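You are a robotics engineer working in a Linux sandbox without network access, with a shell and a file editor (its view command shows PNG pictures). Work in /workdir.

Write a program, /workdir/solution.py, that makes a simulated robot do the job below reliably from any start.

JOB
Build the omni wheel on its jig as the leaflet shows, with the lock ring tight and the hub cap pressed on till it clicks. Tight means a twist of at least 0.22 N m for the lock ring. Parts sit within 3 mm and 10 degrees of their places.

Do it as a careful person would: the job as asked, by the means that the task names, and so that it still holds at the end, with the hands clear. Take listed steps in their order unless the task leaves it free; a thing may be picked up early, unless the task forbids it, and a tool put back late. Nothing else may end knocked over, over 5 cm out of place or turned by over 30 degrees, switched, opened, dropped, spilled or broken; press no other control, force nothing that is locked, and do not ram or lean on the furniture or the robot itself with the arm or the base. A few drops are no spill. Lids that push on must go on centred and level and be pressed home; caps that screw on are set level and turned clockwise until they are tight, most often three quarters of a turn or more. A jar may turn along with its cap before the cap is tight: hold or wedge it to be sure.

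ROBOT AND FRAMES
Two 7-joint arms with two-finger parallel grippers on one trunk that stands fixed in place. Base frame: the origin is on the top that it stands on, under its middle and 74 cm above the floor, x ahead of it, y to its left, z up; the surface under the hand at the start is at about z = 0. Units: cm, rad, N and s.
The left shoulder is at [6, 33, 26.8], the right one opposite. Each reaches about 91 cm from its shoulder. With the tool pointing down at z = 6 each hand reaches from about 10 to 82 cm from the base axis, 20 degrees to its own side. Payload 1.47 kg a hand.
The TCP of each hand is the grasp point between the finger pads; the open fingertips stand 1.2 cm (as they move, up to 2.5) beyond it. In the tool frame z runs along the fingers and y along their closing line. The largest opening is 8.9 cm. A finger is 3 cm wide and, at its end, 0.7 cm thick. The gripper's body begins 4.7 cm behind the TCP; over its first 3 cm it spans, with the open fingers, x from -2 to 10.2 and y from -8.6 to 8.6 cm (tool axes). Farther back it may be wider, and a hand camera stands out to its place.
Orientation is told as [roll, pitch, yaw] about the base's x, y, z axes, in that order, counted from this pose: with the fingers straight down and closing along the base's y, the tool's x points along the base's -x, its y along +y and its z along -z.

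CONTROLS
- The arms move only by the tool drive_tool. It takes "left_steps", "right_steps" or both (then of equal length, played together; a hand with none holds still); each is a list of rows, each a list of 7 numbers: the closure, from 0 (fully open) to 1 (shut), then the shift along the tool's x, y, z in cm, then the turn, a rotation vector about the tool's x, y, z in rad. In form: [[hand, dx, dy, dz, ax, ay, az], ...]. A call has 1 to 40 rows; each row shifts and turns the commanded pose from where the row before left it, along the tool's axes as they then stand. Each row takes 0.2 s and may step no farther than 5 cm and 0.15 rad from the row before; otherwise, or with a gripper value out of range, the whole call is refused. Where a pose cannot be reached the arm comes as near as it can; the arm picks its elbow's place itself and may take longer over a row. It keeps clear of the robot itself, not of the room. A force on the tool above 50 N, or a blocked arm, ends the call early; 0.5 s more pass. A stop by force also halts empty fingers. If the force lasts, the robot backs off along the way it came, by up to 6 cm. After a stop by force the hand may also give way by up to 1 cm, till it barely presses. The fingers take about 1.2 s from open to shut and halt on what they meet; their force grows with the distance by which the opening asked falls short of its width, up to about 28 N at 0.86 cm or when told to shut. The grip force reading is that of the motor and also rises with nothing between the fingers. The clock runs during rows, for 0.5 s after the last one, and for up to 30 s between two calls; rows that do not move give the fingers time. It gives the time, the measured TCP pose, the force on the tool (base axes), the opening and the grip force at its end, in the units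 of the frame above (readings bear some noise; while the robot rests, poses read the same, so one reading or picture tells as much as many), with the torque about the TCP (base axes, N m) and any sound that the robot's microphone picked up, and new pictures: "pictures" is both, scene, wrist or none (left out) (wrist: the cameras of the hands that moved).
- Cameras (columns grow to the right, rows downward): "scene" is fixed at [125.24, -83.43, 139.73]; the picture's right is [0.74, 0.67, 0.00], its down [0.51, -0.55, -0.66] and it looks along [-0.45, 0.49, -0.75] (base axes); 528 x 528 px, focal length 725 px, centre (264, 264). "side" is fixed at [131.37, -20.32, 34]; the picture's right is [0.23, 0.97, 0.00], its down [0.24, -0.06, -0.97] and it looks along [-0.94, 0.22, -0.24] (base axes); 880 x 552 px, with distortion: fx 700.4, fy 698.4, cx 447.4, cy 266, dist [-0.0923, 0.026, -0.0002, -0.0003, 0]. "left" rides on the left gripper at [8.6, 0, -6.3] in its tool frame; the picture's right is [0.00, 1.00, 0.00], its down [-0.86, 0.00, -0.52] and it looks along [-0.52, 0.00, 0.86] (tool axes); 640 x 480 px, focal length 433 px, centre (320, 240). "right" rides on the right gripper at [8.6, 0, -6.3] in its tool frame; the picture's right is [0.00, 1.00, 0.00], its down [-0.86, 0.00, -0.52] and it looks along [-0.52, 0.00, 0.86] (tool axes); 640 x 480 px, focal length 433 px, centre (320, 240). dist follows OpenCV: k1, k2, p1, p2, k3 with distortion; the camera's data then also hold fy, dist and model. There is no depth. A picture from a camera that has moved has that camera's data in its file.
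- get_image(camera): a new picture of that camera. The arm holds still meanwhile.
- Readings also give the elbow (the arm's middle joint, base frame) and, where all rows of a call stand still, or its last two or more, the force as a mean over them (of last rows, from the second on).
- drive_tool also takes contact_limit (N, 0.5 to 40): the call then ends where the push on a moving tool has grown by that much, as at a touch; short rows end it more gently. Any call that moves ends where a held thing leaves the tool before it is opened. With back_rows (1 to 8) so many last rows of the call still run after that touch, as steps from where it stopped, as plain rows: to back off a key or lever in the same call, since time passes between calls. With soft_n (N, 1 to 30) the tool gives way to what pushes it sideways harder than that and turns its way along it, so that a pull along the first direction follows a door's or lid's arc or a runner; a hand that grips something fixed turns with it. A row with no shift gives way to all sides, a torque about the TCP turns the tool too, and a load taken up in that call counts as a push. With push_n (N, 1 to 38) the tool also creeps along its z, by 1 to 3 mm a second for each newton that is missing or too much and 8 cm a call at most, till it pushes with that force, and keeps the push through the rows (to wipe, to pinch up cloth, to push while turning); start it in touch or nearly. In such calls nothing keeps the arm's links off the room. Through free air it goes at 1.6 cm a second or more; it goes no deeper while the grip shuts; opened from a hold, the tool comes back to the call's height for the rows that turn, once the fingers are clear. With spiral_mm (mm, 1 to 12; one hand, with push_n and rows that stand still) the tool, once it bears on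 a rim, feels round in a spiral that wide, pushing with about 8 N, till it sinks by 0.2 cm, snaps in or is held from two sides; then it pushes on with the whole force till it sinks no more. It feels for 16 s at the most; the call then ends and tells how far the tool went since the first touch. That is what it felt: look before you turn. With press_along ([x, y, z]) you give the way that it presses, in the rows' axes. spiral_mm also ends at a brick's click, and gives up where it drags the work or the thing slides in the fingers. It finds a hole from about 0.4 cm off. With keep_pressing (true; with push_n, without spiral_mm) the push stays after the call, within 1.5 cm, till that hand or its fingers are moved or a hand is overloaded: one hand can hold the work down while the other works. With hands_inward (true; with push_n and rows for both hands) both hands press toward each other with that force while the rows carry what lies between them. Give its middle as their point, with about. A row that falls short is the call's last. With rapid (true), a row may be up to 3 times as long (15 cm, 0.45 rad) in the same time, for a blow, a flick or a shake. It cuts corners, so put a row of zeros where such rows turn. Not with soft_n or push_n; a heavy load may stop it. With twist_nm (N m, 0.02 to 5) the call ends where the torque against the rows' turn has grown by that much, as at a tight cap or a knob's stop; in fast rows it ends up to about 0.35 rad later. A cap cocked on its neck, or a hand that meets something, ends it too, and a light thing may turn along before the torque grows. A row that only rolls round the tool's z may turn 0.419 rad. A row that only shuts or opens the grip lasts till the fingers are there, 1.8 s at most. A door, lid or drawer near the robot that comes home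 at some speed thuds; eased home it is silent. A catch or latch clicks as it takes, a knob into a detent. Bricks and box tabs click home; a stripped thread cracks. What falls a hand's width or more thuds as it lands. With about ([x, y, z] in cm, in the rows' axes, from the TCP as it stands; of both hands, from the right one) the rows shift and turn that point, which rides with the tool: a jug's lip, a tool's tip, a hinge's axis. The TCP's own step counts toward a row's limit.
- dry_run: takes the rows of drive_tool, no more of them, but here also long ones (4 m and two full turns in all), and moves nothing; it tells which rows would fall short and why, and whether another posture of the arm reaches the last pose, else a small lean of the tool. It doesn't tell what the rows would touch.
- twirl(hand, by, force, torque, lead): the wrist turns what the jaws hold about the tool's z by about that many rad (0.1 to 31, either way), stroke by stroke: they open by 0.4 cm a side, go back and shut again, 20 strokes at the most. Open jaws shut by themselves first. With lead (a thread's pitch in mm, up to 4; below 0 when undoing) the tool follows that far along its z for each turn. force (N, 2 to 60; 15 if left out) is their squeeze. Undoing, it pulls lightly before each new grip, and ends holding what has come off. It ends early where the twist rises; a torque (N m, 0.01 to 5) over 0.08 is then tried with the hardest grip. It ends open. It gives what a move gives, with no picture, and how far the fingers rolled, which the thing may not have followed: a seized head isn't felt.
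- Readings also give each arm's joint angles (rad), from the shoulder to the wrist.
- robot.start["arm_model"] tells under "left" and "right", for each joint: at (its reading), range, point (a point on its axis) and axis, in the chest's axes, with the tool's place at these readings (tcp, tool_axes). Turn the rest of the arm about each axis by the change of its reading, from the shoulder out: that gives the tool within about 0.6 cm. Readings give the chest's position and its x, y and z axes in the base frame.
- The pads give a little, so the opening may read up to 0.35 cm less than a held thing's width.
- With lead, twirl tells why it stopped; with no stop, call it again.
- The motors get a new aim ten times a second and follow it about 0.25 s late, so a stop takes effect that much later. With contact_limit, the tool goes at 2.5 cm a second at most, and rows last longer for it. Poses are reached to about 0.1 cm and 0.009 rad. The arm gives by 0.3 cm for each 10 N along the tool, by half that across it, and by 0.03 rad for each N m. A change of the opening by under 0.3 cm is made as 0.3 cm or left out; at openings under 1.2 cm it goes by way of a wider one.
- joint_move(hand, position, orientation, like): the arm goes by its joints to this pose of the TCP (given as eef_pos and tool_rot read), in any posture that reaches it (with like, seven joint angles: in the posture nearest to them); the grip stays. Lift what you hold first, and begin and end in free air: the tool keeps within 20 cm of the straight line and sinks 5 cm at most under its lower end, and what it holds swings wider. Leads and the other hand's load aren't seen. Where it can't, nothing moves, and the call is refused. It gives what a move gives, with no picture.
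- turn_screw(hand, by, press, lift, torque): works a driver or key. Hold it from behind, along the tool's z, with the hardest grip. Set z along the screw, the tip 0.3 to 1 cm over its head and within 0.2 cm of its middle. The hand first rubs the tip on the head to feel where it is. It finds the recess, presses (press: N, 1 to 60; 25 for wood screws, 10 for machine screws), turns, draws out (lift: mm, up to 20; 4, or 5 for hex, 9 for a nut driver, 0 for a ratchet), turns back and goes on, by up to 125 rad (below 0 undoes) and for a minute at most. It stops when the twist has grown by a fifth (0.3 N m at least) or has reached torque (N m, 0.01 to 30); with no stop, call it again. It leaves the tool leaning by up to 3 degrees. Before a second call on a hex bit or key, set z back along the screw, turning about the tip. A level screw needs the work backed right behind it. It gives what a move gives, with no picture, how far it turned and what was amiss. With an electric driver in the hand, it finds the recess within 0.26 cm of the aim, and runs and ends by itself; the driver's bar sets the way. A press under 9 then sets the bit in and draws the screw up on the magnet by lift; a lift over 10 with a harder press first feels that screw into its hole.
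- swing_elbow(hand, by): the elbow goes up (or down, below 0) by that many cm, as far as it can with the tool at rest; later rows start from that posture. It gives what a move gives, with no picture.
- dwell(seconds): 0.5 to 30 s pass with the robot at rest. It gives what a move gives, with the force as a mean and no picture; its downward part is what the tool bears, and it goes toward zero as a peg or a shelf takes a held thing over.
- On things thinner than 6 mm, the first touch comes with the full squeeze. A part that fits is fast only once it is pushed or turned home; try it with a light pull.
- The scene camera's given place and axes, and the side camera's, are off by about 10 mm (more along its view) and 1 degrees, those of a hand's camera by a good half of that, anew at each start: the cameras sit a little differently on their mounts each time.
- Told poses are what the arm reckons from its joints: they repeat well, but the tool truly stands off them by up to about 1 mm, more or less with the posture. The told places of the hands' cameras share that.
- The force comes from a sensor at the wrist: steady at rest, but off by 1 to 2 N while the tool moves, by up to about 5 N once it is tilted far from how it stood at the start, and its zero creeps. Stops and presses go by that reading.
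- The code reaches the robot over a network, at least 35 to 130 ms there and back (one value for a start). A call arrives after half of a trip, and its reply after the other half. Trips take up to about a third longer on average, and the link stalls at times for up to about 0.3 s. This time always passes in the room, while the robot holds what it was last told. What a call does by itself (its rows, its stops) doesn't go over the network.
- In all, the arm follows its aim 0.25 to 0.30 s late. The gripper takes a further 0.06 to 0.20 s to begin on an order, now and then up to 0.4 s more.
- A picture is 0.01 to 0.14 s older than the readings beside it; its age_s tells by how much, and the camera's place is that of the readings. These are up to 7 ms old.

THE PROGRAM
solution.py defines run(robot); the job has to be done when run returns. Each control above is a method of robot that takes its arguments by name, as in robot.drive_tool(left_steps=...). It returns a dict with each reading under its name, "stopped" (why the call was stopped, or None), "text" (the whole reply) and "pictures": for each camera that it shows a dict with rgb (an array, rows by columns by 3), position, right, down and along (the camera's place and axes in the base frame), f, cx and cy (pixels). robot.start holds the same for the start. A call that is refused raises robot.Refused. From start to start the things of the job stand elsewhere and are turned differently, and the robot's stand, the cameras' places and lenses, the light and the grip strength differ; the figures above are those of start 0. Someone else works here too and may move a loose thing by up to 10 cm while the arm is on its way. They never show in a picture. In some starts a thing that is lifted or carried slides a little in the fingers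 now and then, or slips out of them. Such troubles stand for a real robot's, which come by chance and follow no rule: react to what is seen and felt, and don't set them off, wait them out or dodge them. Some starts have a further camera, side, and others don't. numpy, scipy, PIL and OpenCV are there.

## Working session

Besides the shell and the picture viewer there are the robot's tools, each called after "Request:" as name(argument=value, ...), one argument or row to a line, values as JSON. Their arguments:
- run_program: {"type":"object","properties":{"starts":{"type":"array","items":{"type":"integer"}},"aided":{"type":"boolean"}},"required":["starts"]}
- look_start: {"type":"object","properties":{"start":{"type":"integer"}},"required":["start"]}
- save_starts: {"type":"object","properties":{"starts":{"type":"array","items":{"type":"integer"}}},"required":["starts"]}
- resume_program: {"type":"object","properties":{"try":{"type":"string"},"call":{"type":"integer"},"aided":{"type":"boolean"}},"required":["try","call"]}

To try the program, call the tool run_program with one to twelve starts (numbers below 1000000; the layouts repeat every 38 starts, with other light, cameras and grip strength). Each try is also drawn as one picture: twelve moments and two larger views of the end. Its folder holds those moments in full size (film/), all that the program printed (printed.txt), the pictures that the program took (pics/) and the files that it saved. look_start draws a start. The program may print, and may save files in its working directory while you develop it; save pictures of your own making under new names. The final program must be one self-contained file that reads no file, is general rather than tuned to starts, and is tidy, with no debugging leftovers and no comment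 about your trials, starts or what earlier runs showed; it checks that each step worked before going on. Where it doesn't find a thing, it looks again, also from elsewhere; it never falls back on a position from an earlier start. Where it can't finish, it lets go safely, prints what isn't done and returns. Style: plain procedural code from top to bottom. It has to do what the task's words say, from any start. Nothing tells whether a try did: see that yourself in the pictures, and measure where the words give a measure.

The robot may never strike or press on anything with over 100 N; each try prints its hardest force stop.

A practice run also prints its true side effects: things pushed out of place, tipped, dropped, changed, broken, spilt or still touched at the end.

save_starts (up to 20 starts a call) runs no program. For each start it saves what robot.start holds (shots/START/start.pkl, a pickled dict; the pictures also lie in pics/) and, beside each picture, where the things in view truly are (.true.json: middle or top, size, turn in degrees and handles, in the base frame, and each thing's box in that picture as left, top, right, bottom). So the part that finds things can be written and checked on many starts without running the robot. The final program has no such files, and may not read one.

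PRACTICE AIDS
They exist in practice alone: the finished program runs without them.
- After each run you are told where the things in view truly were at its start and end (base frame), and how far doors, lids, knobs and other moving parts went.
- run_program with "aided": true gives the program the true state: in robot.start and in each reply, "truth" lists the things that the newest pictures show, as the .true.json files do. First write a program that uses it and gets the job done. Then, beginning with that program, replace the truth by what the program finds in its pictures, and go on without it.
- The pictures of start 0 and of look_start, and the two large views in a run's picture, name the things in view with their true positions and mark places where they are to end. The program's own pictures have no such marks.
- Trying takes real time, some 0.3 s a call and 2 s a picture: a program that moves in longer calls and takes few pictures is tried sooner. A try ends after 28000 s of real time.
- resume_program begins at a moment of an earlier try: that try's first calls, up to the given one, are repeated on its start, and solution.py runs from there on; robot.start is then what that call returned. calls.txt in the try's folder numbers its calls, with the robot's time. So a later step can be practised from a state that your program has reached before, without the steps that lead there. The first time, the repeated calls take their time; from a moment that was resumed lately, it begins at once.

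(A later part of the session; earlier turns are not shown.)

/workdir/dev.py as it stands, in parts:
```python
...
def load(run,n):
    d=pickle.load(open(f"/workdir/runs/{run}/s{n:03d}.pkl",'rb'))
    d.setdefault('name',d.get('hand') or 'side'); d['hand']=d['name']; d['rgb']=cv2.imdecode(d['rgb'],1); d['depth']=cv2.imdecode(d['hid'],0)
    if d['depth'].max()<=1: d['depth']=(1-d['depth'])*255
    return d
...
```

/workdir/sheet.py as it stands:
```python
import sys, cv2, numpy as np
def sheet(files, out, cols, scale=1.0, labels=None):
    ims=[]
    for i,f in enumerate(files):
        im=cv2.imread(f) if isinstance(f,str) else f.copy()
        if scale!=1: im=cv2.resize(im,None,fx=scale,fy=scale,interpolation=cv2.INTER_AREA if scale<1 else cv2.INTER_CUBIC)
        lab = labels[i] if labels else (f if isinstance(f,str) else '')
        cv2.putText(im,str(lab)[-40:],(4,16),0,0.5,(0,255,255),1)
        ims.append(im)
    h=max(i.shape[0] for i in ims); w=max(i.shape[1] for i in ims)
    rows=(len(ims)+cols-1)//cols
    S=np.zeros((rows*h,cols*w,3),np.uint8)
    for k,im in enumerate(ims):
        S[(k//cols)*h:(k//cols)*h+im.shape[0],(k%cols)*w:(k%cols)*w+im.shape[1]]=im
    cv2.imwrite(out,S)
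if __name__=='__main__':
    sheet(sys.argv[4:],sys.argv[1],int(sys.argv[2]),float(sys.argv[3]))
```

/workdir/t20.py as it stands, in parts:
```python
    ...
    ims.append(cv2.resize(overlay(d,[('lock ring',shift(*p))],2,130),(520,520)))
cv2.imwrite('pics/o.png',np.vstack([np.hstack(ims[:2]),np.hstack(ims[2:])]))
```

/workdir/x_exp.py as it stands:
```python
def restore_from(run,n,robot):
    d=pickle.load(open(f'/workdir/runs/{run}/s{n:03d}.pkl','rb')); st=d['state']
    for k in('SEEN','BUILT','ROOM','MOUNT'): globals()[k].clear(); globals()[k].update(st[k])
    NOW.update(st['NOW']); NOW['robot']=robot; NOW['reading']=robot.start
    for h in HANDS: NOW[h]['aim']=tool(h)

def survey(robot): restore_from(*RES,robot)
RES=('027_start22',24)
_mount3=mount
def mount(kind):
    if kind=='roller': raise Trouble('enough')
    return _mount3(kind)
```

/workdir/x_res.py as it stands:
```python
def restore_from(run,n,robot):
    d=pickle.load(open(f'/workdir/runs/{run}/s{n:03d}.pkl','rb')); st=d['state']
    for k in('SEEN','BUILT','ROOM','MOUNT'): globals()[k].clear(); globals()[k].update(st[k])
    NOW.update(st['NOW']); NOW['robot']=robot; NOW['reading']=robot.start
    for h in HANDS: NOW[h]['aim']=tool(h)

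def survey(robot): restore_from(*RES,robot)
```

Request:
run_program(
  starts=[114,116,118,119,120,124,126,133,134,136,142,148],
  aided=true,
)

```text
start 114: the program ran to its end; ended at 970 s after 594 calls; force stops 0; side effects: none; picture: runs/037_start114/film.png
truly, at the start (base frame, cm): wheel hub middle [41.3, -13.4, 2.8], turned 65.0 degrees; grooved plate middle [24.0, -11.8, 0.5], turned -27.0 degrees; cover plate middle [18.3, 11.4, 0.7], turned -5.0 degrees; roller middle [66.2, 2.9, 2.4], turned -87.0 degrees; roller middle [74.2, 3.2, 2.4], turned 93.0 degrees; roller middle [65.9, 7.9, 2.4], turned -87.0 degrees; roller middle [73.9, 8.2, 2.4], turned 93.0 degrees; roller middle [65.7, 12.9, 2.4], turned -87.0 degrees; roller middle [73.7, 13.3, 2.4], turned -87.0 degrees; lock ring middle [32.8, 3.6, 0.6], turned 109.0 degrees; hub cap middle [71.5, -20.3, 0.8], turned -43.0 degrees; wheel leaflet middle [59.8, 34.2, 13.3], turned 0.0 degrees; roller board middle [69.9, 8.0, 0.7], turned 3.0 degrees
truly, at the end (base frame, cm): wheel hub middle [50.0, 6.5, 5.3], turned -5.0 degrees; grooved plate middle [50.0, 6.5, 4.1], turned -65.0 degrees; cover plate middle [50.0, 6.5, 5.3], turned -66.0 degrees; roller middle [52.2, 1.8, 4.3], turned -65.0 degrees; roller middle [47.8, 11.2, 4.3], turned 114.0 degrees; roller middle [55.2, 6.1, 4.3], turned -5.0 degrees; roller middle [44.8, 7.0, 4.3], turned -5.0 degrees; roller middle [53.0, 10.8, 4.3], turned -125.0 degrees; roller middle [47.0, 2.3, 4.3], turned -125.0 degrees; lock ring middle [50.0, 6.5, 6.5], turned 69.0 degrees; hub cap middle [50.0, 6.5, 8.2], turned -2.0 degrees; roller board middle [69.9, 8.0, 0.7], turned 3.0 degrees; wheel leaflet middle [59.8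, 34.2, 13.3], turned 0.0 degrees
[50] hub: INJECTED r=19.9 fast=False
[526] hub cap: INJECTED r=5.6 fast=False
[594] The wheel is built.

start 116: the program ran to its end; ended at 1940 s after 1162 calls; force stops 0; side effects: none; picture: runs/037_start116/film.png
truly, at the start (base frame, cm): wheel hub middle [37.5, -22.6, 2.8], turned -166.0 degrees; grooved plate middle [16.4, 8.9, 0.5], turned 93.0 degrees; cover plate middle [35.3, 16.6, 0.7], turned 51.0 degrees; roller middle [25.3, -40.9, 2.4], turned 169.0 degrees; roller middle [23.7, -48.7, 2.4], turned -11.0 degrees; roller middle [30.2, -41.9, 2.4], turned 169.0 degrees; roller middle [28.6, -49.7, 2.4], turned -11.0 degrees; roller middle [35.1, -42.8, 2.4], turned 169.0 degrees; roller middle [33.6, -50.7, 2.4], turned 169.0 degrees; lock ring middle [10.1, -23.8, 0.6], turned 73.0 degrees; hub cap middle [7.8, -8.4, 0.8], turned -58.0 degrees; wheel leaflet middle [55.6, -22.2, 13.3], turned -91.0 degrees; roller board middle [29.4, -45.8, 0.7], turned -101.0 degrees
truly, at the end (base frame, cm): wheel hub middle [26.5, -20.0, 5.3], turned -90.0 degrees; grooved plate middle [26.5, -20.0, 4.2], turned -29.0 degrees; cover plate middle [35.3, 16.6, 0.7], turned 51.0 degrees; roller middle [25.4, -40.9, 2.4], turned 169.0 degrees; roller middle [23.8, -48.8, 2.4], turned 169.0 degrees; roller middle [30.3, -41.9, 2.4], turned 169.0 degrees; roller middle [28.7, -49.7, 2.4], turned 169.0 degrees; roller middle [26.4, -14.7, 4.8], turned -89.0 degrees; roller middle [15.1, -15.1, 1.3], turned 150.0 degrees; lock ring middle [10.1, -23.8, 0.6], turned 73.0 degrees; hub cap middle [7.8, -8.4, 0.8], turned -58.0 degrees; wheel leaflet middle [55.6, -22.2, 13.3], turned -91.0 degrees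; roller board middle [29.5, -45.8, 0.7], turned -101.0 degrees
[37] hub: no hand reaches it
[37] hub: no hand reaches it
[65] hub: INJECTED r=0.3 fast=False
[148] grooved plate: INJECTED r=10.4 fast=True
[273] roller: it isn't home
[353] roller: it isn't home
[444] roller: it isn't home
[470] roller: there is no room for the left arm
[559] roller: it isn't home
[633] roller: it isn't home
[708] roller: it isn't home
[785] roller: it isn't home
[861] roller: it isn't home
[936] roller: it isn't home
[1011] roller: it isn't home
[1087] roller: it isn't home
[1161] roller: it isn't home
[1161] Stopped: the roller could not be put on.
[1162] Not put on: roller, cover plate, lock ring, hub cap.

start 118: the program ran to its end; ended at 2378 s after 1487 calls; force stops 0; side effects: none; picture: runs/037_start118/film.png
truly, at the start (base frame, cm): wheel hub middle [40.8, -27.7, 2.8], turned -114.0 degrees; grooved plate middle [17.9, -14.1, 0.5], turned -102.0 degrees; cover plate middle [36.4, -6.1, 0.7], turned -96.0 degrees; roller middle [27.6, -50.5, 2.4], turned 164.0 degrees; roller middle [25.3, -58.1, 2.4], turned -16.0 degrees; roller middle [32.4, -51.9, 2.4], turned 164.0 degrees; roller middle [30.1, -59.5, 2.4], turned -16.0 degrees; roller middle [37.2, -53.3, 2.4], turned 164.0 degrees; roller middle [35.0, -61.0, 2.4], turned 164.0 degrees; lock ring middle [26.3, -39.8, 0.6], turned 118.0 degrees; hub cap middle [17.7, -40.4, 0.8], turned 94.0 degrees; wheel leaflet middle [56.8, -35.1, 13.3], turned -91.0 degrees
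truly, at the end (base frame, cm): wheel hub middle [31.5, -25.0, 5.3], turned 146.0 degrees; grooved plate middle [31.5, -25.0, 4.2], turned -35.0 degrees; cover plate middle [31.5, -25.0, 5.3], turned -95.0 degrees; roller middle [26.8, -27.2, 4.3], turned -155.0 degrees; roller middle [31.1, -30.2, 4.3], turned -94.0 degrees; roller middle [35.8, -28.1, 4.3], turned -35.0 degrees; roller middle [32.0, -19.9, 4.3], turned 85.0 degrees; roller middle [36.2, -22.8, 4.3], turned -155.0 degrees; roller middle [27.3, -22.1, 4.3], turned -34.0 degrees; lock ring middle [31.5, -25.0, 6.5], turned 112.0 degrees; hub cap middle [31.5, -25.0, 8.2], turned -58.0 degrees; wheel leaflet middle [56.8, -35.1, 13.3], turned -91.0 degrees; roller board middle [31.1, -55.6, 0.7], turned -107.0 degrees
[61] hub: INJECTED r=0.5 fast=False
[187] grooved plate: it has been moved
[317] roller: INJECTED r=0.1 fast=False
[337] roller: it is not to be seen there
[446] roller: it is not where it seemed to be
[448] roller: no hand reaches it
[448] roller: no hand reaches it
[448] roller: no hand reaches it
[448] roller: no hand reaches it
[448] roller: no hand reaches it
[589] lock ring: INJECTED r=2.5 fast=True
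[738] hub cap: there is no room for the right arm
[738] hub cap: joint_move was refused: it found no way there; nothing moved
[738] hub cap: joint_move was refused: it found no way there; nothing moved
[738] hub cap: joint_move was refused: it found no way there; nothing moved
[738] hub cap: joint_move was refused: it found no way there; nothing moved
[738] hub cap: there is no room for the right arm
[738] hub cap: joint_move was refused: it found no way there; nothing moved
[738] hub cap: joint_move was refused: it found no way there; nothing moved
[738] hub cap: there is no room for the right arm
[738] hub cap: there is no room for the right arm
[785] hub cap: INJECTED r=12.8 fast=True
[962] The wheel is built.

start 119: the program ran to its end; ended at 983 s after 606 calls; force stops 0; side effects: none; picture: runs/037_start119/film.png
truly, at the start (base frame, cm): wheel hub middle [41.2, -18.2, 2.8], turned 141.0 degrees; grooved plate middle [70.7, 11.4, 0.5], turned 45.0 degrees; cover plate middle [78.4, -14.2, 0.7], turned -116.0 degrees; roller middle [33.9, -0.1, 2.4], turned 64.0 degrees; roller middle [26.8, 3.4, 2.4], turned -116.0 degrees; roller middle [31.8, -4.6, 2.4], turned 64.0 degrees; roller middle [24.6, -1.1, 2.4], turned -116.0 degrees; roller middle [29.6, -9.1, 2.4], turned 64.0 degrees; roller middle [22.4, -5.7, 2.4], turned 64.0 degrees; lock ring middle [25.1, -18.1, 0.6], turned -146.0 degrees; hub cap middle [54.0, 9.2, 0.8], turned 125.0 degrees; wheel leaflet middle [42.4, -33.9, 13.3], turned -180.0 degrees; roller board middle [28.2, -2.9, 0.7], turned 154.0 degrees
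truly, at the end (base frame, cm): wheel hub middle [50.0, -6.5, 5.3], turned 116.0 degrees; grooved plate middle [50.0, -6.5, 4.2], turned -4.0 degrees; cover plate middle [50.0, -6.5, 5.3], turned -4.0 degrees; roller middle [47.1, -10.8, 4.3], turned 56.0 degrees; roller middle [52.9, -2.2, 4.3], turned 55.0 degrees; roller middle [47.7, -1.7, 4.3], turned -64.0 degrees; roller middle [55.2, -6.8, 4.3], turned -4.0 degrees; roller middle [52.3, -11.1, 4.3], turned 116.0 degrees; roller middle [44.8, -6.1, 4.3], turned -4.0 degrees; lock ring middle [50.0, -6.5, 6.5], turned -132.0 degrees; hub cap middle [50.0, -6.5, 8.2], turned 111.0 degrees; roller board middle [28.2, -2.8, 0.7], turned 154.0 degrees; wheel leaflet middle [42.4, -33.9, 13.3], turned -180.0 degrees
[52] hub: INJECTED r=13.3 fast=True
[409] cover plate: INJECTED r=13.4 fast=False
[606] The wheel is built.

start 120: the program ran to its end; ended at 1351 s after 782 calls; force stops 0; side effects: none; picture: runs/037_start120/film.png
truly, at the start (base frame, cm): wheel hub middle [18.8, -10.2, 2.8], turned 81.0 degrees; grooved plate middle [10.3, 13.9, 0.5], turned 111.0 degrees; cover plate middle [32.0, 3.1, 0.7], turned -66.0 degrees; roller middle [15.6, -42.9, 2.4], turned -168.0 degrees; roller middle [17.2, -50.7, 2.4], turned 12.0 degrees; roller middle [20.5, -41.8, 2.4], turned -168.0 degrees; roller middle [22.1, -49.7, 2.4], turned 12.0 degrees; roller middle [25.4, -40.8, 2.4], turned -168.0 degrees; roller middle [27.0, -48.7, 2.4], turned -168.0 degrees; lock ring middle [28.6, -30.9, 0.6], turned -22.0 degrees; hub cap middle [16.8, -24.1, 0.8], turned -113.0 degrees; wheel leaflet middle [54.7, -16.1, 13.3], turned -89.0 degrees; roller board middle [21.3, -45.8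, 0.7], turned -78.0 degrees
truly, at the end (base frame, cm): wheel hub middle [26.5, -15.0, 5.3], turned -93.0 degrees; grooved plate middle [26.5, -15.0, 4.2], turned -154.0 degrees; cover plate middle [26.5, -15.0, 5.3], turned -94.0 degrees; roller middle [22.2, -12.1, 4.3], turned -33.0 degrees; roller middle [30.9, -17.9, 4.3], turned 146.0 degrees; roller middle [31.2, -12.7, 4.3], turned 27.0 degrees; roller middle [26.2, -20.3, 4.3], turned 86.0 degrees; roller middle [26.8, -9.8, 4.3], turned -93.0 degrees; roller middle [21.9, -17.3, 4.3], turned -154.0 degrees; lock ring middle [26.5, -15.0, 6.5], turned -43.0 degrees; hub cap middle [26.5, -15.0, 8.2], turned -7.0 degrees; wheel leaflet middle [54.7, -16.1, 13.3], turned -89.0 degrees; roller board middle [21.4, -45.7, 0.7], turned -79.0 degrees
[63] hub: INJECTED r=5.0 fast=True
[164] grooved plate: INJECTED r=14.6 fast=False
[402] roller: no free way for the left arm
[610] hub cap: INJECTED r=6.4 fast=False
[781] The wheel is built.

start 124: the program ran to its end; ended at 1863 s after 942 calls; force stops 0; side effects: none; picture: runs/037_start124/film.png
truly, at the start (base frame, cm): wheel hub middle [10.4, -10.3, 2.8], turned 113.0 degrees; grooved plate middle [15.3, 6.7, 0.5], turned -4.0 degrees; cover plate middle [40.4, 2.5, 0.7], turned 3.0 degrees; roller middle [20.6, -43.0, 2.4], turned -180.0 degrees; roller middle [20.6, -51.0, 2.4], turned 0.0 degrees; roller middle [25.6, -43.0, 2.4], turned -180.0 degrees; roller middle [25.6, -51.0, 2.4], turned 0.0 degrees; roller middle [30.6, -43.0, 2.4], turned -180.0 degrees; roller middle [30.7, -51.0, 2.4], turned -180.0 degrees; lock ring middle [32.8, -33.4, 0.6], turned 67.0 degrees; hub cap middle [10.5, -52.7, 0.8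], turned 21.0 degrees; wheel leaflet middle [49.2, -30.2, 13.3], turned -92.0 degrees
truly, at the end (base frame, cm): wheel hub middle [21.5, -25.0, 5.3], turned -155.0 degrees; grooved plate middle [21.5, -25.0, 4.2], turned 25.0 degrees; cover plate middle [21.5, -25.0, 5.3], turned -35.0 degrees; roller middle [16.8, -27.2, 4.3], turned 25.0 degrees; roller middle [17.3, -22.0, 4.3], turned 146.0 degrees; roller middle [25.8, -28.1, 4.3], turned 145.0 degrees; roller middle [21.0, -30.2, 4.3], turned -95.0 degrees; roller middle [26.1, -22.9, 4.3], turned 25.0 degrees; roller middle [22.0, -19.9, 4.3], turned 85.0 degrees; lock ring middle [21.5, -25.0, 6.5], turned 84.0 degrees; hub cap middle [21.5, -25.0, 8.2], turned 150.0 degrees; wheel leaflet middle [49.2, -30.2, 13.3], turned -92.0 degrees; roller board middle [25.5, -47.0, 0.7], turned -90.0 degrees
[58] hub: it is not where it seemed to be
[58] hub: no hand reaches it
[58] hub: no hand reaches it
[58] hub: no hand reaches it
[78] hub: INJECTED r=14.9 fast=False
[214] grooved plate: INJECTED r=19.5 fast=False
[510] roller: joint_move was refused: it found no way there; nothing moved
[564] cover plate: INJECTED r=32.2 fast=False
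[679] lock ring: INJECTED r=7.5 fast=False
[715] lock ring: there is no room for the left arm
[715] lock ring: there is no room for the left arm
[853] hub cap: INJECTED r=21.2 fast=False
[926] The wheel is built.

start 126: the program ran to its end; ended at 1658 s after 947 calls; force stops 0; side effects: none; picture: runs/037_start126/film.png
truly, at the start (base frame, cm): wheel hub middle [21.2, -20.8, 2.8], turned -5.0 degrees; grooved plate middle [36.2, 20.9, 0.5], turned -98.0 degrees; cover plate middle [27.8, -2.1, 0.7], turned -72.0 degrees; roller middle [27.7, -35.8, 2.4], turned 163.0 degrees; roller middle [25.3, -43.4, 2.4], turned -17.0 degrees; roller middle [32.5, -37.2, 2.4], turned 163.0 degrees; roller middle [30.1, -44.8, 2.4], turned -17.0 degrees; roller middle [37.3, -38.6, 2.4], turned 163.0 degrees; roller middle [35.0, -46.3, 2.4], turned 163.0 degrees; lock ring middle [7.6, -46.9, 0.6], turned 46.0 degrees; hub cap middle [46.3, -29.5, 0.8], turned -67.0 degrees; wheel leaflet middle [60.8, -23.7, 13.3], turned -89.0 degrees; roller board middle [31.3, -41.0, 0.7], turned -107.0 degrees
truly, at the end (base frame, cm): wheel hub middle [31.5, -20.0, 5.3], turned -33.0 degrees; grooved plate middle [31.5, -20.0, 4.2], turned 145.0 degrees; cover plate middle [31.5, -20.0, 5.3], turned -35.0 degrees; roller middle [35.9, -22.9, 4.3], turned 145.0 degrees; roller middle [26.9, -22.2, 4.3], turned 25.0 degrees; roller middle [31.1, -25.1, 4.3], turned -95.0 degrees; roller middle [27.2, -17.0, 4.3], turned -35.0 degrees; roller middle [36.2, -17.8, 4.3], turned 25.0 degrees; roller middle [32.0, -14.8, 4.3], turned -96.0 degrees; lock ring middle [31.5, -20.0, 6.5], turned -164.0 degrees; hub cap middle [31.5, -20.0, 8.2], turned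 150.0 degrees; roller board middle [31.4, -41.1, 0.7], turned -107.0 degrees; wheel leaflet middle [60.8, -23.7, 13.3], turned -89.0 degrees
[53] hub: it has been moved
[72] hub: INJECTED r=8.4 fast=True
[195] grooved plate: INJECTED r=33.3 fast=True
[473] roller: INJECTED r=3.6 fast=True
[586] cover plate: INJECTED r=5.0 fast=False
[691] lock ring: it slipped out of the fingers
[846] hub cap: INJECTED r=3.4 fast=True
[945] The wheel is built.

start 133: the program ran to its end; ended at 799 s after 369 calls; force stops 0; side effects: none; picture: runs/037_start133/film.png
truly, at the start (base frame, cm): wheel hub middle [16.8, -4.5, 2.8], turned 77.0 degrees; grooved plate middle [24.1, 16.8, 0.5], turned -89.0 degrees; cover plate middle [33.3, -1.8, 0.7], turned -34.0 degrees; roller middle [22.4, -37.6, 2.4], turned 143.0 degrees; roller middle [17.5, -44.0, 2.4], turned -37.0 degrees; roller middle [26.4, -40.7, 2.4], turned 143.0 degrees; roller middle [21.5, -47.0, 2.4], turned -37.0 degrees; roller middle [30.3, -43.7, 2.4], turned 143.0 degrees; roller middle [25.5, -50.1, 2.4], turned 143.0 degrees; lock ring middle [6.1, -22.9, 0.6], turned 100.0 degrees; hub cap middle [40.4, -23.4, 0.8], turned -23.0 degrees; wheel leaflet middle [56.2, -33.6, 13.3], turned -87.0 degrees
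truly, at the end (base frame, cm): wheel hub middle [16.7, -33.0, 1.6], turned -14.0 degrees; grooved plate middle [24.1, 16.8, 0.5], turned -89.0 degrees; cover plate middle [33.3, -1.8, 0.7], turned -34.0 degrees; roller middle [22.3, -37.7, 2.4], turned 143.0 degrees; roller middle [17.5, -44.1, 2.4], turned 143.0 degrees; roller middle [26.3, -40.7, 2.4], turned 143.0 degrees; roller middle [21.5, -47.1, 2.4], turned 143.0 degrees; roller middle [30.3, -43.7, 2.4], turned 143.0 degrees; roller middle [25.5, -50.1, 2.4], turned 143.0 degrees; lock ring middle [6.1, -22.9, 0.6], turned 100.0 degrees; hub cap middle [40.4, -23.4, 0.8], turned -23.0 degrees; roller board middle [23.9, -43.9, 0.7], turned -127.0 degrees; wheel leaflet middle [56.2, -33.6, 13.3], turned -87.0 degrees
[72] hub: INJECTED r=4.0 fast=False
[176] hub: it is not to be seen there
[176] hub: no hand reaches it
[244] hub: it is not to be seen there
[268] hub: no hand reaches it
[286] hub: no hand reaches it
[317] hub: no hand reaches it
[323] hub: no hand reaches it
[344] hub: no hand reaches it
[344] hub: no hand reaches it
[349] hub: no hand reaches it
[365] Stopped: the hub could not be put on.
[365] Not put on: hub, grooved plate, roller, cover plate, lock ring, hub cap.

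start 134: the program ran to its end; ended at 730 s after 418 calls; force stops 0; side effects: none; picture: runs/037_start134/film.png
truly, at the start (base frame, cm): wheel hub middle [30.7, 20.9, 2.8], turned 127.0 degrees; grooved plate middle [-9.8, 19.0, 0.5], turned 12.0 degrees; cover plate middle [12.6, 14.3, 0.7], turned -107.0 degrees; roller middle [32.5, -24.6, 2.4], turned -107.0 degrees; roller middle [40.1, -27.0, 2.4], turned 73.0 degrees; roller middle [34.0, -19.8, 2.4], turned -107.0 degrees; roller middle [41.6, -22.3, 2.4], turned 73.0 degrees; roller middle [35.5, -15.0, 2.4], turned -107.0 degrees; roller middle [43.1, -17.4, 2.4], turned -107.0 degrees; lock ring middle [18.1, -8.9, 0.6], turned 66.0 degrees; hub cap middle [16.4, 0.3, 0.8], turned 39.0 degrees; wheel leaflet middle [51.9, 21.6, 13.3], turned -45.0 degrees; roller board middle [37.8, -21.0, 0.7], turned -17.0 degrees
truly, at the end (base frame, cm): wheel hub middle [29.3, 1.0, 5.3], turned -165.0 degrees; grooved plate middle [5.2, 14.9, 0.8], turned 175.0 degrees; cover plate middle [12.6, 14.3, 0.7], turned -107.0 degrees; roller middle [32.5, -24.6, 2.4], turned -107.0 degrees; roller middle [40.1, -27.0, 2.4], turned 73.0 degrees; roller middle [34.0, -19.8, 2.4], turned -107.0 degrees; roller middle [41.6, -22.3, 2.4], turned 73.0 degrees; roller middle [35.5, -15.0, 2.4], turned -107.0 degrees; roller middle [43.1, -17.4, 2.4], turned -107.0 degrees; lock ring middle [18.1, -8.9, 0.6], turned 66.0 degrees; hub cap middle [16.4, 0.3, 0.8], turned 39.0 degrees
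[67] hub: INJECTED r=12.4 fast=True
[142] grooved plate: joint_move was refused: it found no way there; nothing moved
[173] grooved plate: INJECTED r=30.6 fast=True
[227] grooved plate: it is not where it seemed to be
[276] grooved plate: it has been moved
[389] grooved plate: it is not where it seemed to be
[416] Stopped: the grooved plate could not be put on.
[416] Not put on: grooved plate, roller, cover plate, lock ring, hub cap.

start 136: the program ran to its end; ended at 2530 s after 1308 calls; force stops 0; side effects: none; picture: runs/037_start136/film.png
truly, at the start (base frame, cm): wheel hub middle [15.7, -22.5, 2.8], turned 40.0 degrees; grooved plate middle [22.4, 3.0, 0.5], turned -41.0 degrees; cover plate middle [27.3, 24.9, 0.7], turned 105.0 degrees; roller middle [24.6, -35.2, 2.4], turned 173.0 degrees; roller middle [23.6, -43.1, 2.4], turned -7.0 degrees; roller middle [29.6, -35.8, 2.4], turned 173.0 degrees; roller middle [28.6, -43.7, 2.4], turned -7.0 degrees; roller middle [34.6, -36.4, 2.4], turned 173.0 degrees; roller middle [33.6, -44.3, 2.4], turned 173.0 degrees; lock ring middle [46.9, -42.5, 0.6], turned -171.0 degrees; hub cap middle [31.4, -26.1, 0.8], turned 34.0 degrees; wheel leaflet middle [53.5, -13.4, 13.3], turned -97.0 degrees
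truly, at the end (base frame, cm): wheel hub middle [31.5, -15.0, 5.3], turned 89.0 degrees; grooved plate middle [31.5, -15.0, 4.2], turned -91.0 degrees; cover plate middle [31.5, -15.0, 5.3], turned 89.0 degrees; roller middle [35.9, -17.7, 4.3], turned 148.0 degrees; roller middle [27.0, -17.5, 4.3], turned 28.0 degrees; roller middle [36.1, -12.5, 4.3], turned 28.0 degrees; roller middle [27.1, -12.4, 4.3], turned 149.0 degrees; roller middle [31.5, -20.2, 4.3], turned 89.0 degrees; roller middle [31.5, -9.8, 4.3], turned 89.0 degrees; lock ring middle [31.5, -15.0, 6.5], turned -144.0 degrees; hub cap middle [33.4, -20.6, 1.8], turned 107.0 degrees; wheel leaflet middle [53.5, -13.4, 13.3], turned -97.0 degrees; roller board middle [29.2, -39.8, 0.7], turned -97.0 degrees
[66] hub: INJECTED r=14.7 fast=False
[194] grooved plate: INJECTED r=17.6 fast=False
[502] cover plate: INJECTED r=36.0 fast=False
[688] hub cap: INJECTED r=2.9 fast=False
[722] hub cap: the grip is not right
[748] hub cap: the grip is not right
[774] hub cap: the grip is not right
[803] hub cap: the grip is not right
[829] hub cap: the grip is not right
[855] hub cap: the grip is not right
[881] hub cap: the grip is not right
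[907] hub cap: the grip is not right
[933] hub cap: the grip is not right
[959] hub cap: the grip is not right
[985] hub cap: the grip is not right
[1013] hub cap: the grip is not right
[1039] hub cap: the grip is not right
[1065] hub cap: the grip is not right
[1091] hub cap: the grip is not right
[1120] hub cap: the grip is not right
[1149] hub cap: the grip is not right
[1175] hub cap: the grip is not right
[1201] hub cap: the grip is not right
[1227] hub cap: the grip is not right
[1253] hub cap: it slipped out of the fingers
[1279] hub cap: the grip is not right
[1305] hub cap: the grip is not right
[1307] Stopped: the hub cap could not be put on.
[1308] Not put on: hub cap.

start 142: the program ran to its end; ended at 1930 s after 903 calls; force stops 0; side effects: none; picture: runs/037_start142/film.png
truly, at the start (base frame, cm): wheel hub middle [6.5, 12.8, 2.8], turned -41.0 degrees; grooved plate middle [-7.7, 21.2, 0.5], turned 20.0 degrees; cover plate middle [18.4, 22.0, 0.7], turned 83.0 degrees; roller middle [42.3, -11.1, 2.4], turned -117.0 degrees; roller middle [49.4, -14.8, 2.4], turned 63.0 degrees; roller middle [44.6, -6.6, 2.4], turned -117.0 degrees; roller middle [51.6, -10.4, 2.4], turned 63.0 degrees; roller middle [46.8, -2.2, 2.4], turned -117.0 degrees; roller middle [54.0, -5.8, 2.4], turned -117.0 degrees; lock ring middle [28.1, -23.5, 0.6], turned 96.0 degrees; hub cap middle [48.9, -29.2, 0.8], turned 157.0 degrees; wheel leaflet middle [52.8, 18.9, 13.3], turned -42.0 degrees; roller board middle [48.1, -8.5, 0.7], turned -27.0 degrees
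truly, at the end (base frame, cm): wheel hub middle [25.8, 4.6, 5.3], turned -165.0 degrees; grooved plate middle [25.8, 4.6, 4.2], turned -105.0 degrees; cover plate middle [18.4, 22.0, 0.7], turned 83.0 degrees; roller middle [29.5, 0.8, 4.3], turned 135.0 degrees; roller middle [22.1, 8.3, 4.3], turned 135.0 degrees; roller middle [44.6, -6.6, 2.3], turned -118.0 degrees; roller middle [20.8, 3.2, 4.3], turned 15.0 degrees; roller middle [27.1, 9.5, 4.3], turned 75.0 degrees; roller middle [46.5, -4.5, 2.3], turned -118.0 degrees; lock ring middle [28.1, -23.5, 0.6], turned 96.0 degrees; hub cap middle [48.9, -29.2, 0.8], turned 157.0 degrees
[71] hub: it slipped out of the fingers
[126] hub: it slipped out of the fingers
[217] hub: INJECTED r=6.8 fast=False
[296] grooved plate: the grip is not right
[385] grooved plate: it slipped out of the fingers
[531] roller: INJECTED r=10.6 fast=False
[579] roller: the fingers met something
[625] roller: the fingers met something
[671] roller: the fingers met something
[718] roller: the fingers met something
[758] roller: the fingers met something
[762] roller: no hand reaches it
[762] roller: no hand reaches it
[899] Stopped: the roller could not be put on.
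[899] Not put on: roller, cover plate, lock ring, hub cap.

start 148: the program ran to its end; ended at 955 s after 430 calls; force stops 0; side effects: none; picture: runs/037_start148/film.png
truly, at the start (base frame, cm): wheel hub middle [42.2, -30.2, 2.8], turned -128.0 degrees; grooved plate middle [22.0, 11.5, 0.5], turned -73.0 degrees; cover plate middle [52.0, 15.4, 0.7], turned 161.0 degrees; roller middle [18.1, -43.4, 2.4], turned -146.0 degrees; roller middle [22.4, -50.1, 2.4], turned 34.0 degrees; roller middle [22.2, -40.6, 2.4], turned -146.0 degrees; roller middle [26.6, -47.4, 2.4], turned 34.0 degrees; roller middle [26.4, -37.9, 2.4], turned -146.0 degrees; roller middle [30.8, -44.5, 2.4], turned -146.0 degrees; lock ring middle [22.2, -6.1, 0.6], turned -84.0 degrees; hub cap middle [43.6, -44.4, 0.8], turned -98.0 degrees; wheel leaflet middle [64.8, -18.7, 13.3], turned -90.0 degrees
truly, at the end (base frame, cm): wheel hub middle [53.3, -7.7, 1.6], turned 21.0 degrees; grooved plate middle [22.0, 11.5, 0.5], turned -73.0 degrees; cover plate middle [52.0, 15.4, 0.7], turned 161.0 degrees; roller middle [18.1, -43.4, 2.4], turned -146.0 degrees; roller middle [22.4, -50.1, 2.4], turned 34.0 degrees; roller middle [22.2, -40.6, 2.4], turned -146.0 degrees; roller middle [26.6, -47.4, 2.4], turned 34.0 degrees; roller middle [26.4, -37.9, 2.4], turned -146.0 degrees; roller middle [30.8, -44.5, 2.4], turned -146.0 degrees; lock ring middle [22.2, -6.1, 0.6], turned -84.0 degrees; hub cap middle [43.6, -44.4, 0.8], turned -98.0 degrees
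[56] hub: INJECTED r=5.3 fast=False
[86] hub: no hand reaches it
[105] hub: no hand reaches it
[124] hub: no hand reaches it
[143] hub: no hand reaches it
[162] hub: no hand reaches it
[181] hub: no hand reaches it
[239] hub: it is not to be seen there
[263] hub: it is not where it seemed to be
[263] hub: no hand reaches it
[263] hub: no hand reaches it
[278] hub: it is not where it seemed to be
[294] hub: no hand reaches it
[310] hub: no hand reaches it
[389] hub: no hand reaches it
[414] hub: no hand reaches it
[430] Stopped: the hub could not be put on.
[430] Not put on: hub, grooved plate, roller, cover plate, lock ring, hub cap.
```

```bash
cd /workdir
cat > t23.py <<'EOF'
from dev import *
import sys
ims=[]
for a in sys.argv[1:]:
    run,n=a.split(':'); d=load(run,int(n)); im=((d['rgb'][:,:,::-1]/255.)**.7*270).clip(0,255).astype(np.uint8).copy()
    im=cv2.resize(im,(560,420)); cv2.putText(im,a,(5,18),0,.55,(0,0,255),1); ims.append(im)
while len(ims)%3: ims.append(ims[0]*0)
cv2.imwrite('pics/o.png',np.vstack([np.hstack(ims[i:i+3]) for i in range(0,len(ims),3)]))
EOF
for s in 116 133 134 136 142 148; do echo == $s; grep -E "polish|examine" runs/037_start$s/log.txt | grep -v "fit " | sed 's/ t=[0-9]* r=[0-9]*//' | cut -c1-140 | awk -v s=$s 'NR>=(s==116?8:s==134?8:s==136?24:s==142?44:1)' | head -9; done
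```

```text
== 116
[178] examine grooved plate mid [ 36.6  -19.43   0.96] tilt 5 truth [([36.6, -19.4, 1.0], 175)]
[282] polish roller [64, 65, 66] 0.95 mid [ 31.13 -17.19   4.79] tilt 122 truth [([31.1, -17.2, 4.8], 90)]
[282] polish roller [64, 65, 66] 0.96 mid [ 31.13 -17.19   4.79] tilt 159 truth [([31.1, -17.2, 4.8], 90)]
[291] polish roller [67, 68, 69] 0.96 mid [ 31.09 -17.18   4.77] tilt 62 truth [([31.1, -17.2, 4.8], 90)]
[291] polish roller [67, 68, 69] 0.96 mid [ 31.09 -17.18   4.77] tilt 129 truth [([31.1, -17.2, 4.8], 90)]
[291] examine roller mid [ 31.09 -17.18   4.77] tilt 2 truth [([31.1, -17.2, 4.8], 90)]
[364] polish roller [81, 82, 83] 0.99 mid [ 22.07 -17.37   4.88] tilt 76 truth [([22.1, -17.4, 4.8], 90)]
[364] polish roller [81, 82, 83] 0.99 mid [ 22.07 -17.37   4.88] tilt 162 truth [([22.1, -17.4, 4.8], 90)]
[376] polish roller [84, 85, 86] 0.93 mid [ 22.09 -17.38   4.79] tilt 20 truth [([22.1, -17.4, 4.8], 90)]
== 133
[105] polish hub [18, 19, 20] 0.44 mid [ 16.91 -32.59   2.86] tilt 118 truth [([16.7, -33.0, 1.6], 108)]
[105] polish hub [18, 19, 20] 0.58 mid [ 16.74 -33.05   1.33] tilt 109 truth [([16.7, -33.0, 1.6], 108)]
[118] polish hub [21, 22, 23] 0.34 mid [ 17.16 -34.38   2.69] tilt 130 truth [([16.7, -33.0, 1.6], 108)]
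[118] polish hub [21, 22, 23] 0.52 mid [ 16.77 -33.12   1.46] tilt 109 truth [([16.7, -33.0, 1.6], 108)]
[136] polish hub [24, 25, 26] 0.41 mid [ 14.81 -32.99   1.63] tilt 104 truth [([16.7, -33.0, 1.6], 108)]
[136] polish hub [24, 25, 26] 0.37 mid [ 14.01 -32.28   2.47] tilt 146 truth [([16.7, -33.0, 1.6], 108)]
[148] polish hub [27, 28] 0.32 mid [ 16.07 -31.72   2.96] tilt 149 truth [([16.7, -33.0, 1.6], 108)]
[148] polish hub [27, 28] 0.38 mid [ 16.61 -32.66   2.7 ] tilt 117 truth [([16.7, -33.0, 1.6], 108)]
[160] polish hub [29, 30, 31] 0.44 mid [ 18.04 -32.74   2.84] tilt 135 truth [([16.7, -33.0, 1.6], 108)]
== 134
[214] examine grooved plate mid [ 5.21 14.98  0.79] tilt 3 truth [([5.2, 14.9, 0.8], 3)]
[248] polish grooved plate [48, 49, 50] 0.77 mid [ 5.25 14.97  0.76] tilt 3 truth [([5.2, 14.9, 0.8], 3)]
[259] polish grooved plate [51, 52, 53] 0.69 mid [ 5.21 14.98  0.71] tilt 3 truth [([5.2, 14.9, 0.8], 3)]
[259] examine grooved plate mid [ 5.21 14.98  0.78] tilt 3 truth [([5.2, 14.9, 0.8], 3)]
== 136
[743] polish hub cap [154, 155, 156] 1.00 mid [ 33.55 -20.87   2.42] tilt 115 truth [([33.4, -20.6, 1.8], 180)]
[743] polish hub cap [154, 155, 156] 1.00 mid [ 33.68 -21.15   2.49] tilt 70 truth [([33.4, -20.6, 1.8], 180)]
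[743] examine hub cap mid [ 33.55 -20.87   2.42] tilt 115 truth [([33.4, -20.6, 1.8], 180)]
[760] polish hub cap [157, 158, 159] 1.00 mid [ 33.41 -20.67   1.68] tilt 131 truth [([33.4, -20.6, 1.8], 180)]
[760] polish hub cap [157, 158, 159] 1.00 mid [ 33.52 -20.79   1.64] tilt 165 truth [([33.4, -20.6, 1.8], 180)]
[769] polish hub cap [160, 161, 162] 0.95 mid [ 33.54 -20.68   2.04] tilt 7 truth [([33.4, -20.6, 1.8], 180)]
[769] polish hub cap [160, 161, 162] 0.95 mid [ 33.54 -20.68   2.04] tilt 6 truth [([33.4, -20.6, 1.8], 180)]
[769] examine hub cap mid [ 33.54 -20.68   2.04] tilt 6 truth [([33.4, -20.6, 1.8], 180)]
[786] polish hub cap [163, 164, 165] 1.00 mid [ 33.48 -20.73   1.63] tilt 170 truth [([33.4, -20.6, 1.8], 180)]
== 142
== 148
[76] polish hub [17, 18, 19] 0.38 mid [53.36 -8.85  1.8 ] tilt 130 truth [([53.3, -7.7, 1.6], 107)]
[76] polish hub [17, 18, 19] 0.72 mid [53.38 -7.56  1.64] tilt 107 truth [([53.3, -7.7, 1.6], 107)]
[86] polish hub [20, 21, 22] 0.79 mid [53.34 -7.62  1.5 ] tilt 107 truth [([53.3, -7.7, 1.6], 107)]
[86] polish hub [20, 21, 22] 0.79 mid [53.34 -7.62  1.5 ] tilt 107 truth [([53.3, -7.7, 1.6], 107)]
[86] examine hub mid [53.34 -7.62  1.62] tilt 107 truth [([53.3, -7.7, 1.6], 107)]
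[95] polish hub [23, 24, 25] 0.70 mid [53.35 -7.57  1.58] tilt 108 truth [([53.3, -7.7, 1.6], 107)]
[95] polish hub [23, 24, 25] 0.40 mid [53.45 -8.5   1.28] tilt 113 truth [([53.3, -7.7, 1.6], 107)]
[105] polish hub [26, 27, 28] 0.78 mid [53.33 -7.6   1.51] tilt 108 truth [([53.3, -7.7, 1.6], 107)]
[105] polish hub [26, 27, 28] 0.78 mid [53.33 -7.6   1.51] tilt 108 truth [([53.3, -7.7, 1.6], 107)]
```

```bash
cd /workdir && ls && wc -l src/*.py && cat build.py && cat res.sh && cat x_slip2.py
```

```text
build.py
c0.npy
c1.npy
cal0.py
dev.py
devrun.py
dimfit.py
ed.py
fake.py
fallback_024.py
final.py
jigs.pkl
kin.py
lint.py
ov.py
pics
res.sh
runs
sheet.py
shots
snap
solution.py
src
start0
summ.py
t1.py
t10.py
t11.py
t12.py
t13.py
t14.py
t15.py
t16.py
t17.py
t18.py
t19.py
t2.py
t20.py
t21.py
t22.py
t23.py
t3.py
t4.py
t5.py
t6.py
t7.py
t8.py
t9.py
tidy1.py
wrapl.py
x_drop.py
x_exp.py
x_res.py
x_slip.py
x_slip2.py
xlib.py
   87 src/a_head.py
   98 src/b_shapes.py
  388 src/c_vision.py
  229 src/d_arms.py
  187 src/e_moves.py
  258 src/f_find.py
  567 src/g_job.py
 1814 total
import glob,sys,re
s='\n\n\n'.join(open(f).read().strip('\n') for f in sorted(glob.glob('/workdir/src/*.py')))+'\n'
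open('/workdir/final.py','w').write(s)
if 'final' in sys.argv: open('/workdir/solution.py','w').write(s)
else:
    import shutil,time
    d='/workdir/snap/%d'%time.time(); shutil.copytree('/workdir/src',d); shutil.copy('/workdir/devrun.py',d+'/devrun.txt')
    extra=open(sys.argv[1]).read() if len(sys.argv)>1 else ''
    open('/workdir/solution.py','w').write(f"SRC={d!r}\nexec(open(SRC+'/devrun.txt').read())\n"+extra)
print(len(s.splitlines()),'lines')
#!/bin/bash
# res.sh run shot stopkind [extra]
cd /workdir
(cat x_res.py; echo "RES=('$1',$2)
_mount3=mount
def mount(kind):
    if kind=='$3': raise Trouble('enough')
    return _mount3(kind)"; [ -n "$4" ] && cat $4) > x_exp.py; python3 build.py x_exp.py
python3 -c "import pickle; print('call',pickle.load(open('/workdir/runs/$1/s%03d.pkl'%$2,'rb'))['call'])"
_bring2=bring; _mount2=mount; _DONE=set(); _D={}
def _dice():
    if not _D:
        s=NOW['robot'].start; _D['d']=np.random.default_rng(SALT+int(abs(s['left_eef_pos'][0]*1000+s['right_eef_pos'][1]*77)))
        d=_D['d']; _D['lie']=d.uniform()<LIE; _D['kinds']={k for k,p in CHANCE.items() if d.uniform()<p and not (k=='lock ring' and _D['lie'])}; _D['roller']=d.integers(6)
    return _D['d']
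def bring(hand):
    kind=NOW[hand]['load'][0]; dice=_dice()
    if kind in _DONE or kind not in _D['kinds'] or kind=='roller' and count(kind)!=_D['roller']: return _bring2(hand)
    _DONE.add(kind); furnish(); hold=np.linalg.inv(NOW[hand]['load'][1])
    _way=dice.uniform()<0.6
    for k in range(60):
        a=dice.uniform(0,6.28); r=dice.uniform(0,0.8) if dice.uniform()<0.3 else dice.uniform(1,9)
        aim=BUILT['jig'][1][:2,3]+r*np.array([np.cos(a),np.sin(a)])
        if _way:
            t=dice.uniform(0,0.8); aim=NOW['origin'][:2,3]*(1-t)+t*BUILT['jig'][1][:2,3]+dice.normal(0,1.5,2); r=np.linalg.norm(aim-BUILT['jig'][1][:2,3])
        target=shift(*aim,dice.uniform(9.5,13),dice.uniform(0,6.28))@nudge(np.r_[0,0,0,dice.normal(0,0.12,2),0])
        fast=r>1 and dice.uniform()<0.6; way=dice.uniform(0,6.28); step=np.array([np.cos(way),np.sin(way),0])*(2.5 if fast else 0.05)
        c,q=posture(hand,[shift(*(step*j))@target@hold for j in (-3,0,1)],hand_balls(8,NOW[hand]['load']),(),0)
        if q is not None and c<3: break
    else: return _bring2(hand)
    travel(hand,q)
    s=tool(hand)[:3,:3].T@step; c=max(0.0,1-(opening(hand)+1.5)/OPEN)
    rows=[[NOW[hand]['closure'] if j<0 else c,*map(float,s),0,0,0] for j in range(4)]
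    NOW[hand]['closure']=c
    with contextlib.suppress(Trouble): drive(hand,rows)
    NOW[hand]['aim']=tool(hand); order('dwell',seconds=1)
    raise Trouble('INJECTED r=%.1f fast=%s'%(r,fast))
def mount(kind):
    _dice()
    if kind=='lock ring' and _D['lie'] and 'lie' not in _DONE and SEEN[kind]:
        _DONE.add('lie'); p=max(SEEN[kind],key=lambda s:s[0])[1]; remember(kind,turned_over(kind,p)); print('LIE')
    return _mount2(kind)
SALT=5; LIE=0.0; CHANCE={'hub':0.9,'grooved plate':0.6,'roller':0.15,'cover plate':0.6,'lock ring':0.8,'hub cap':0.7}
```

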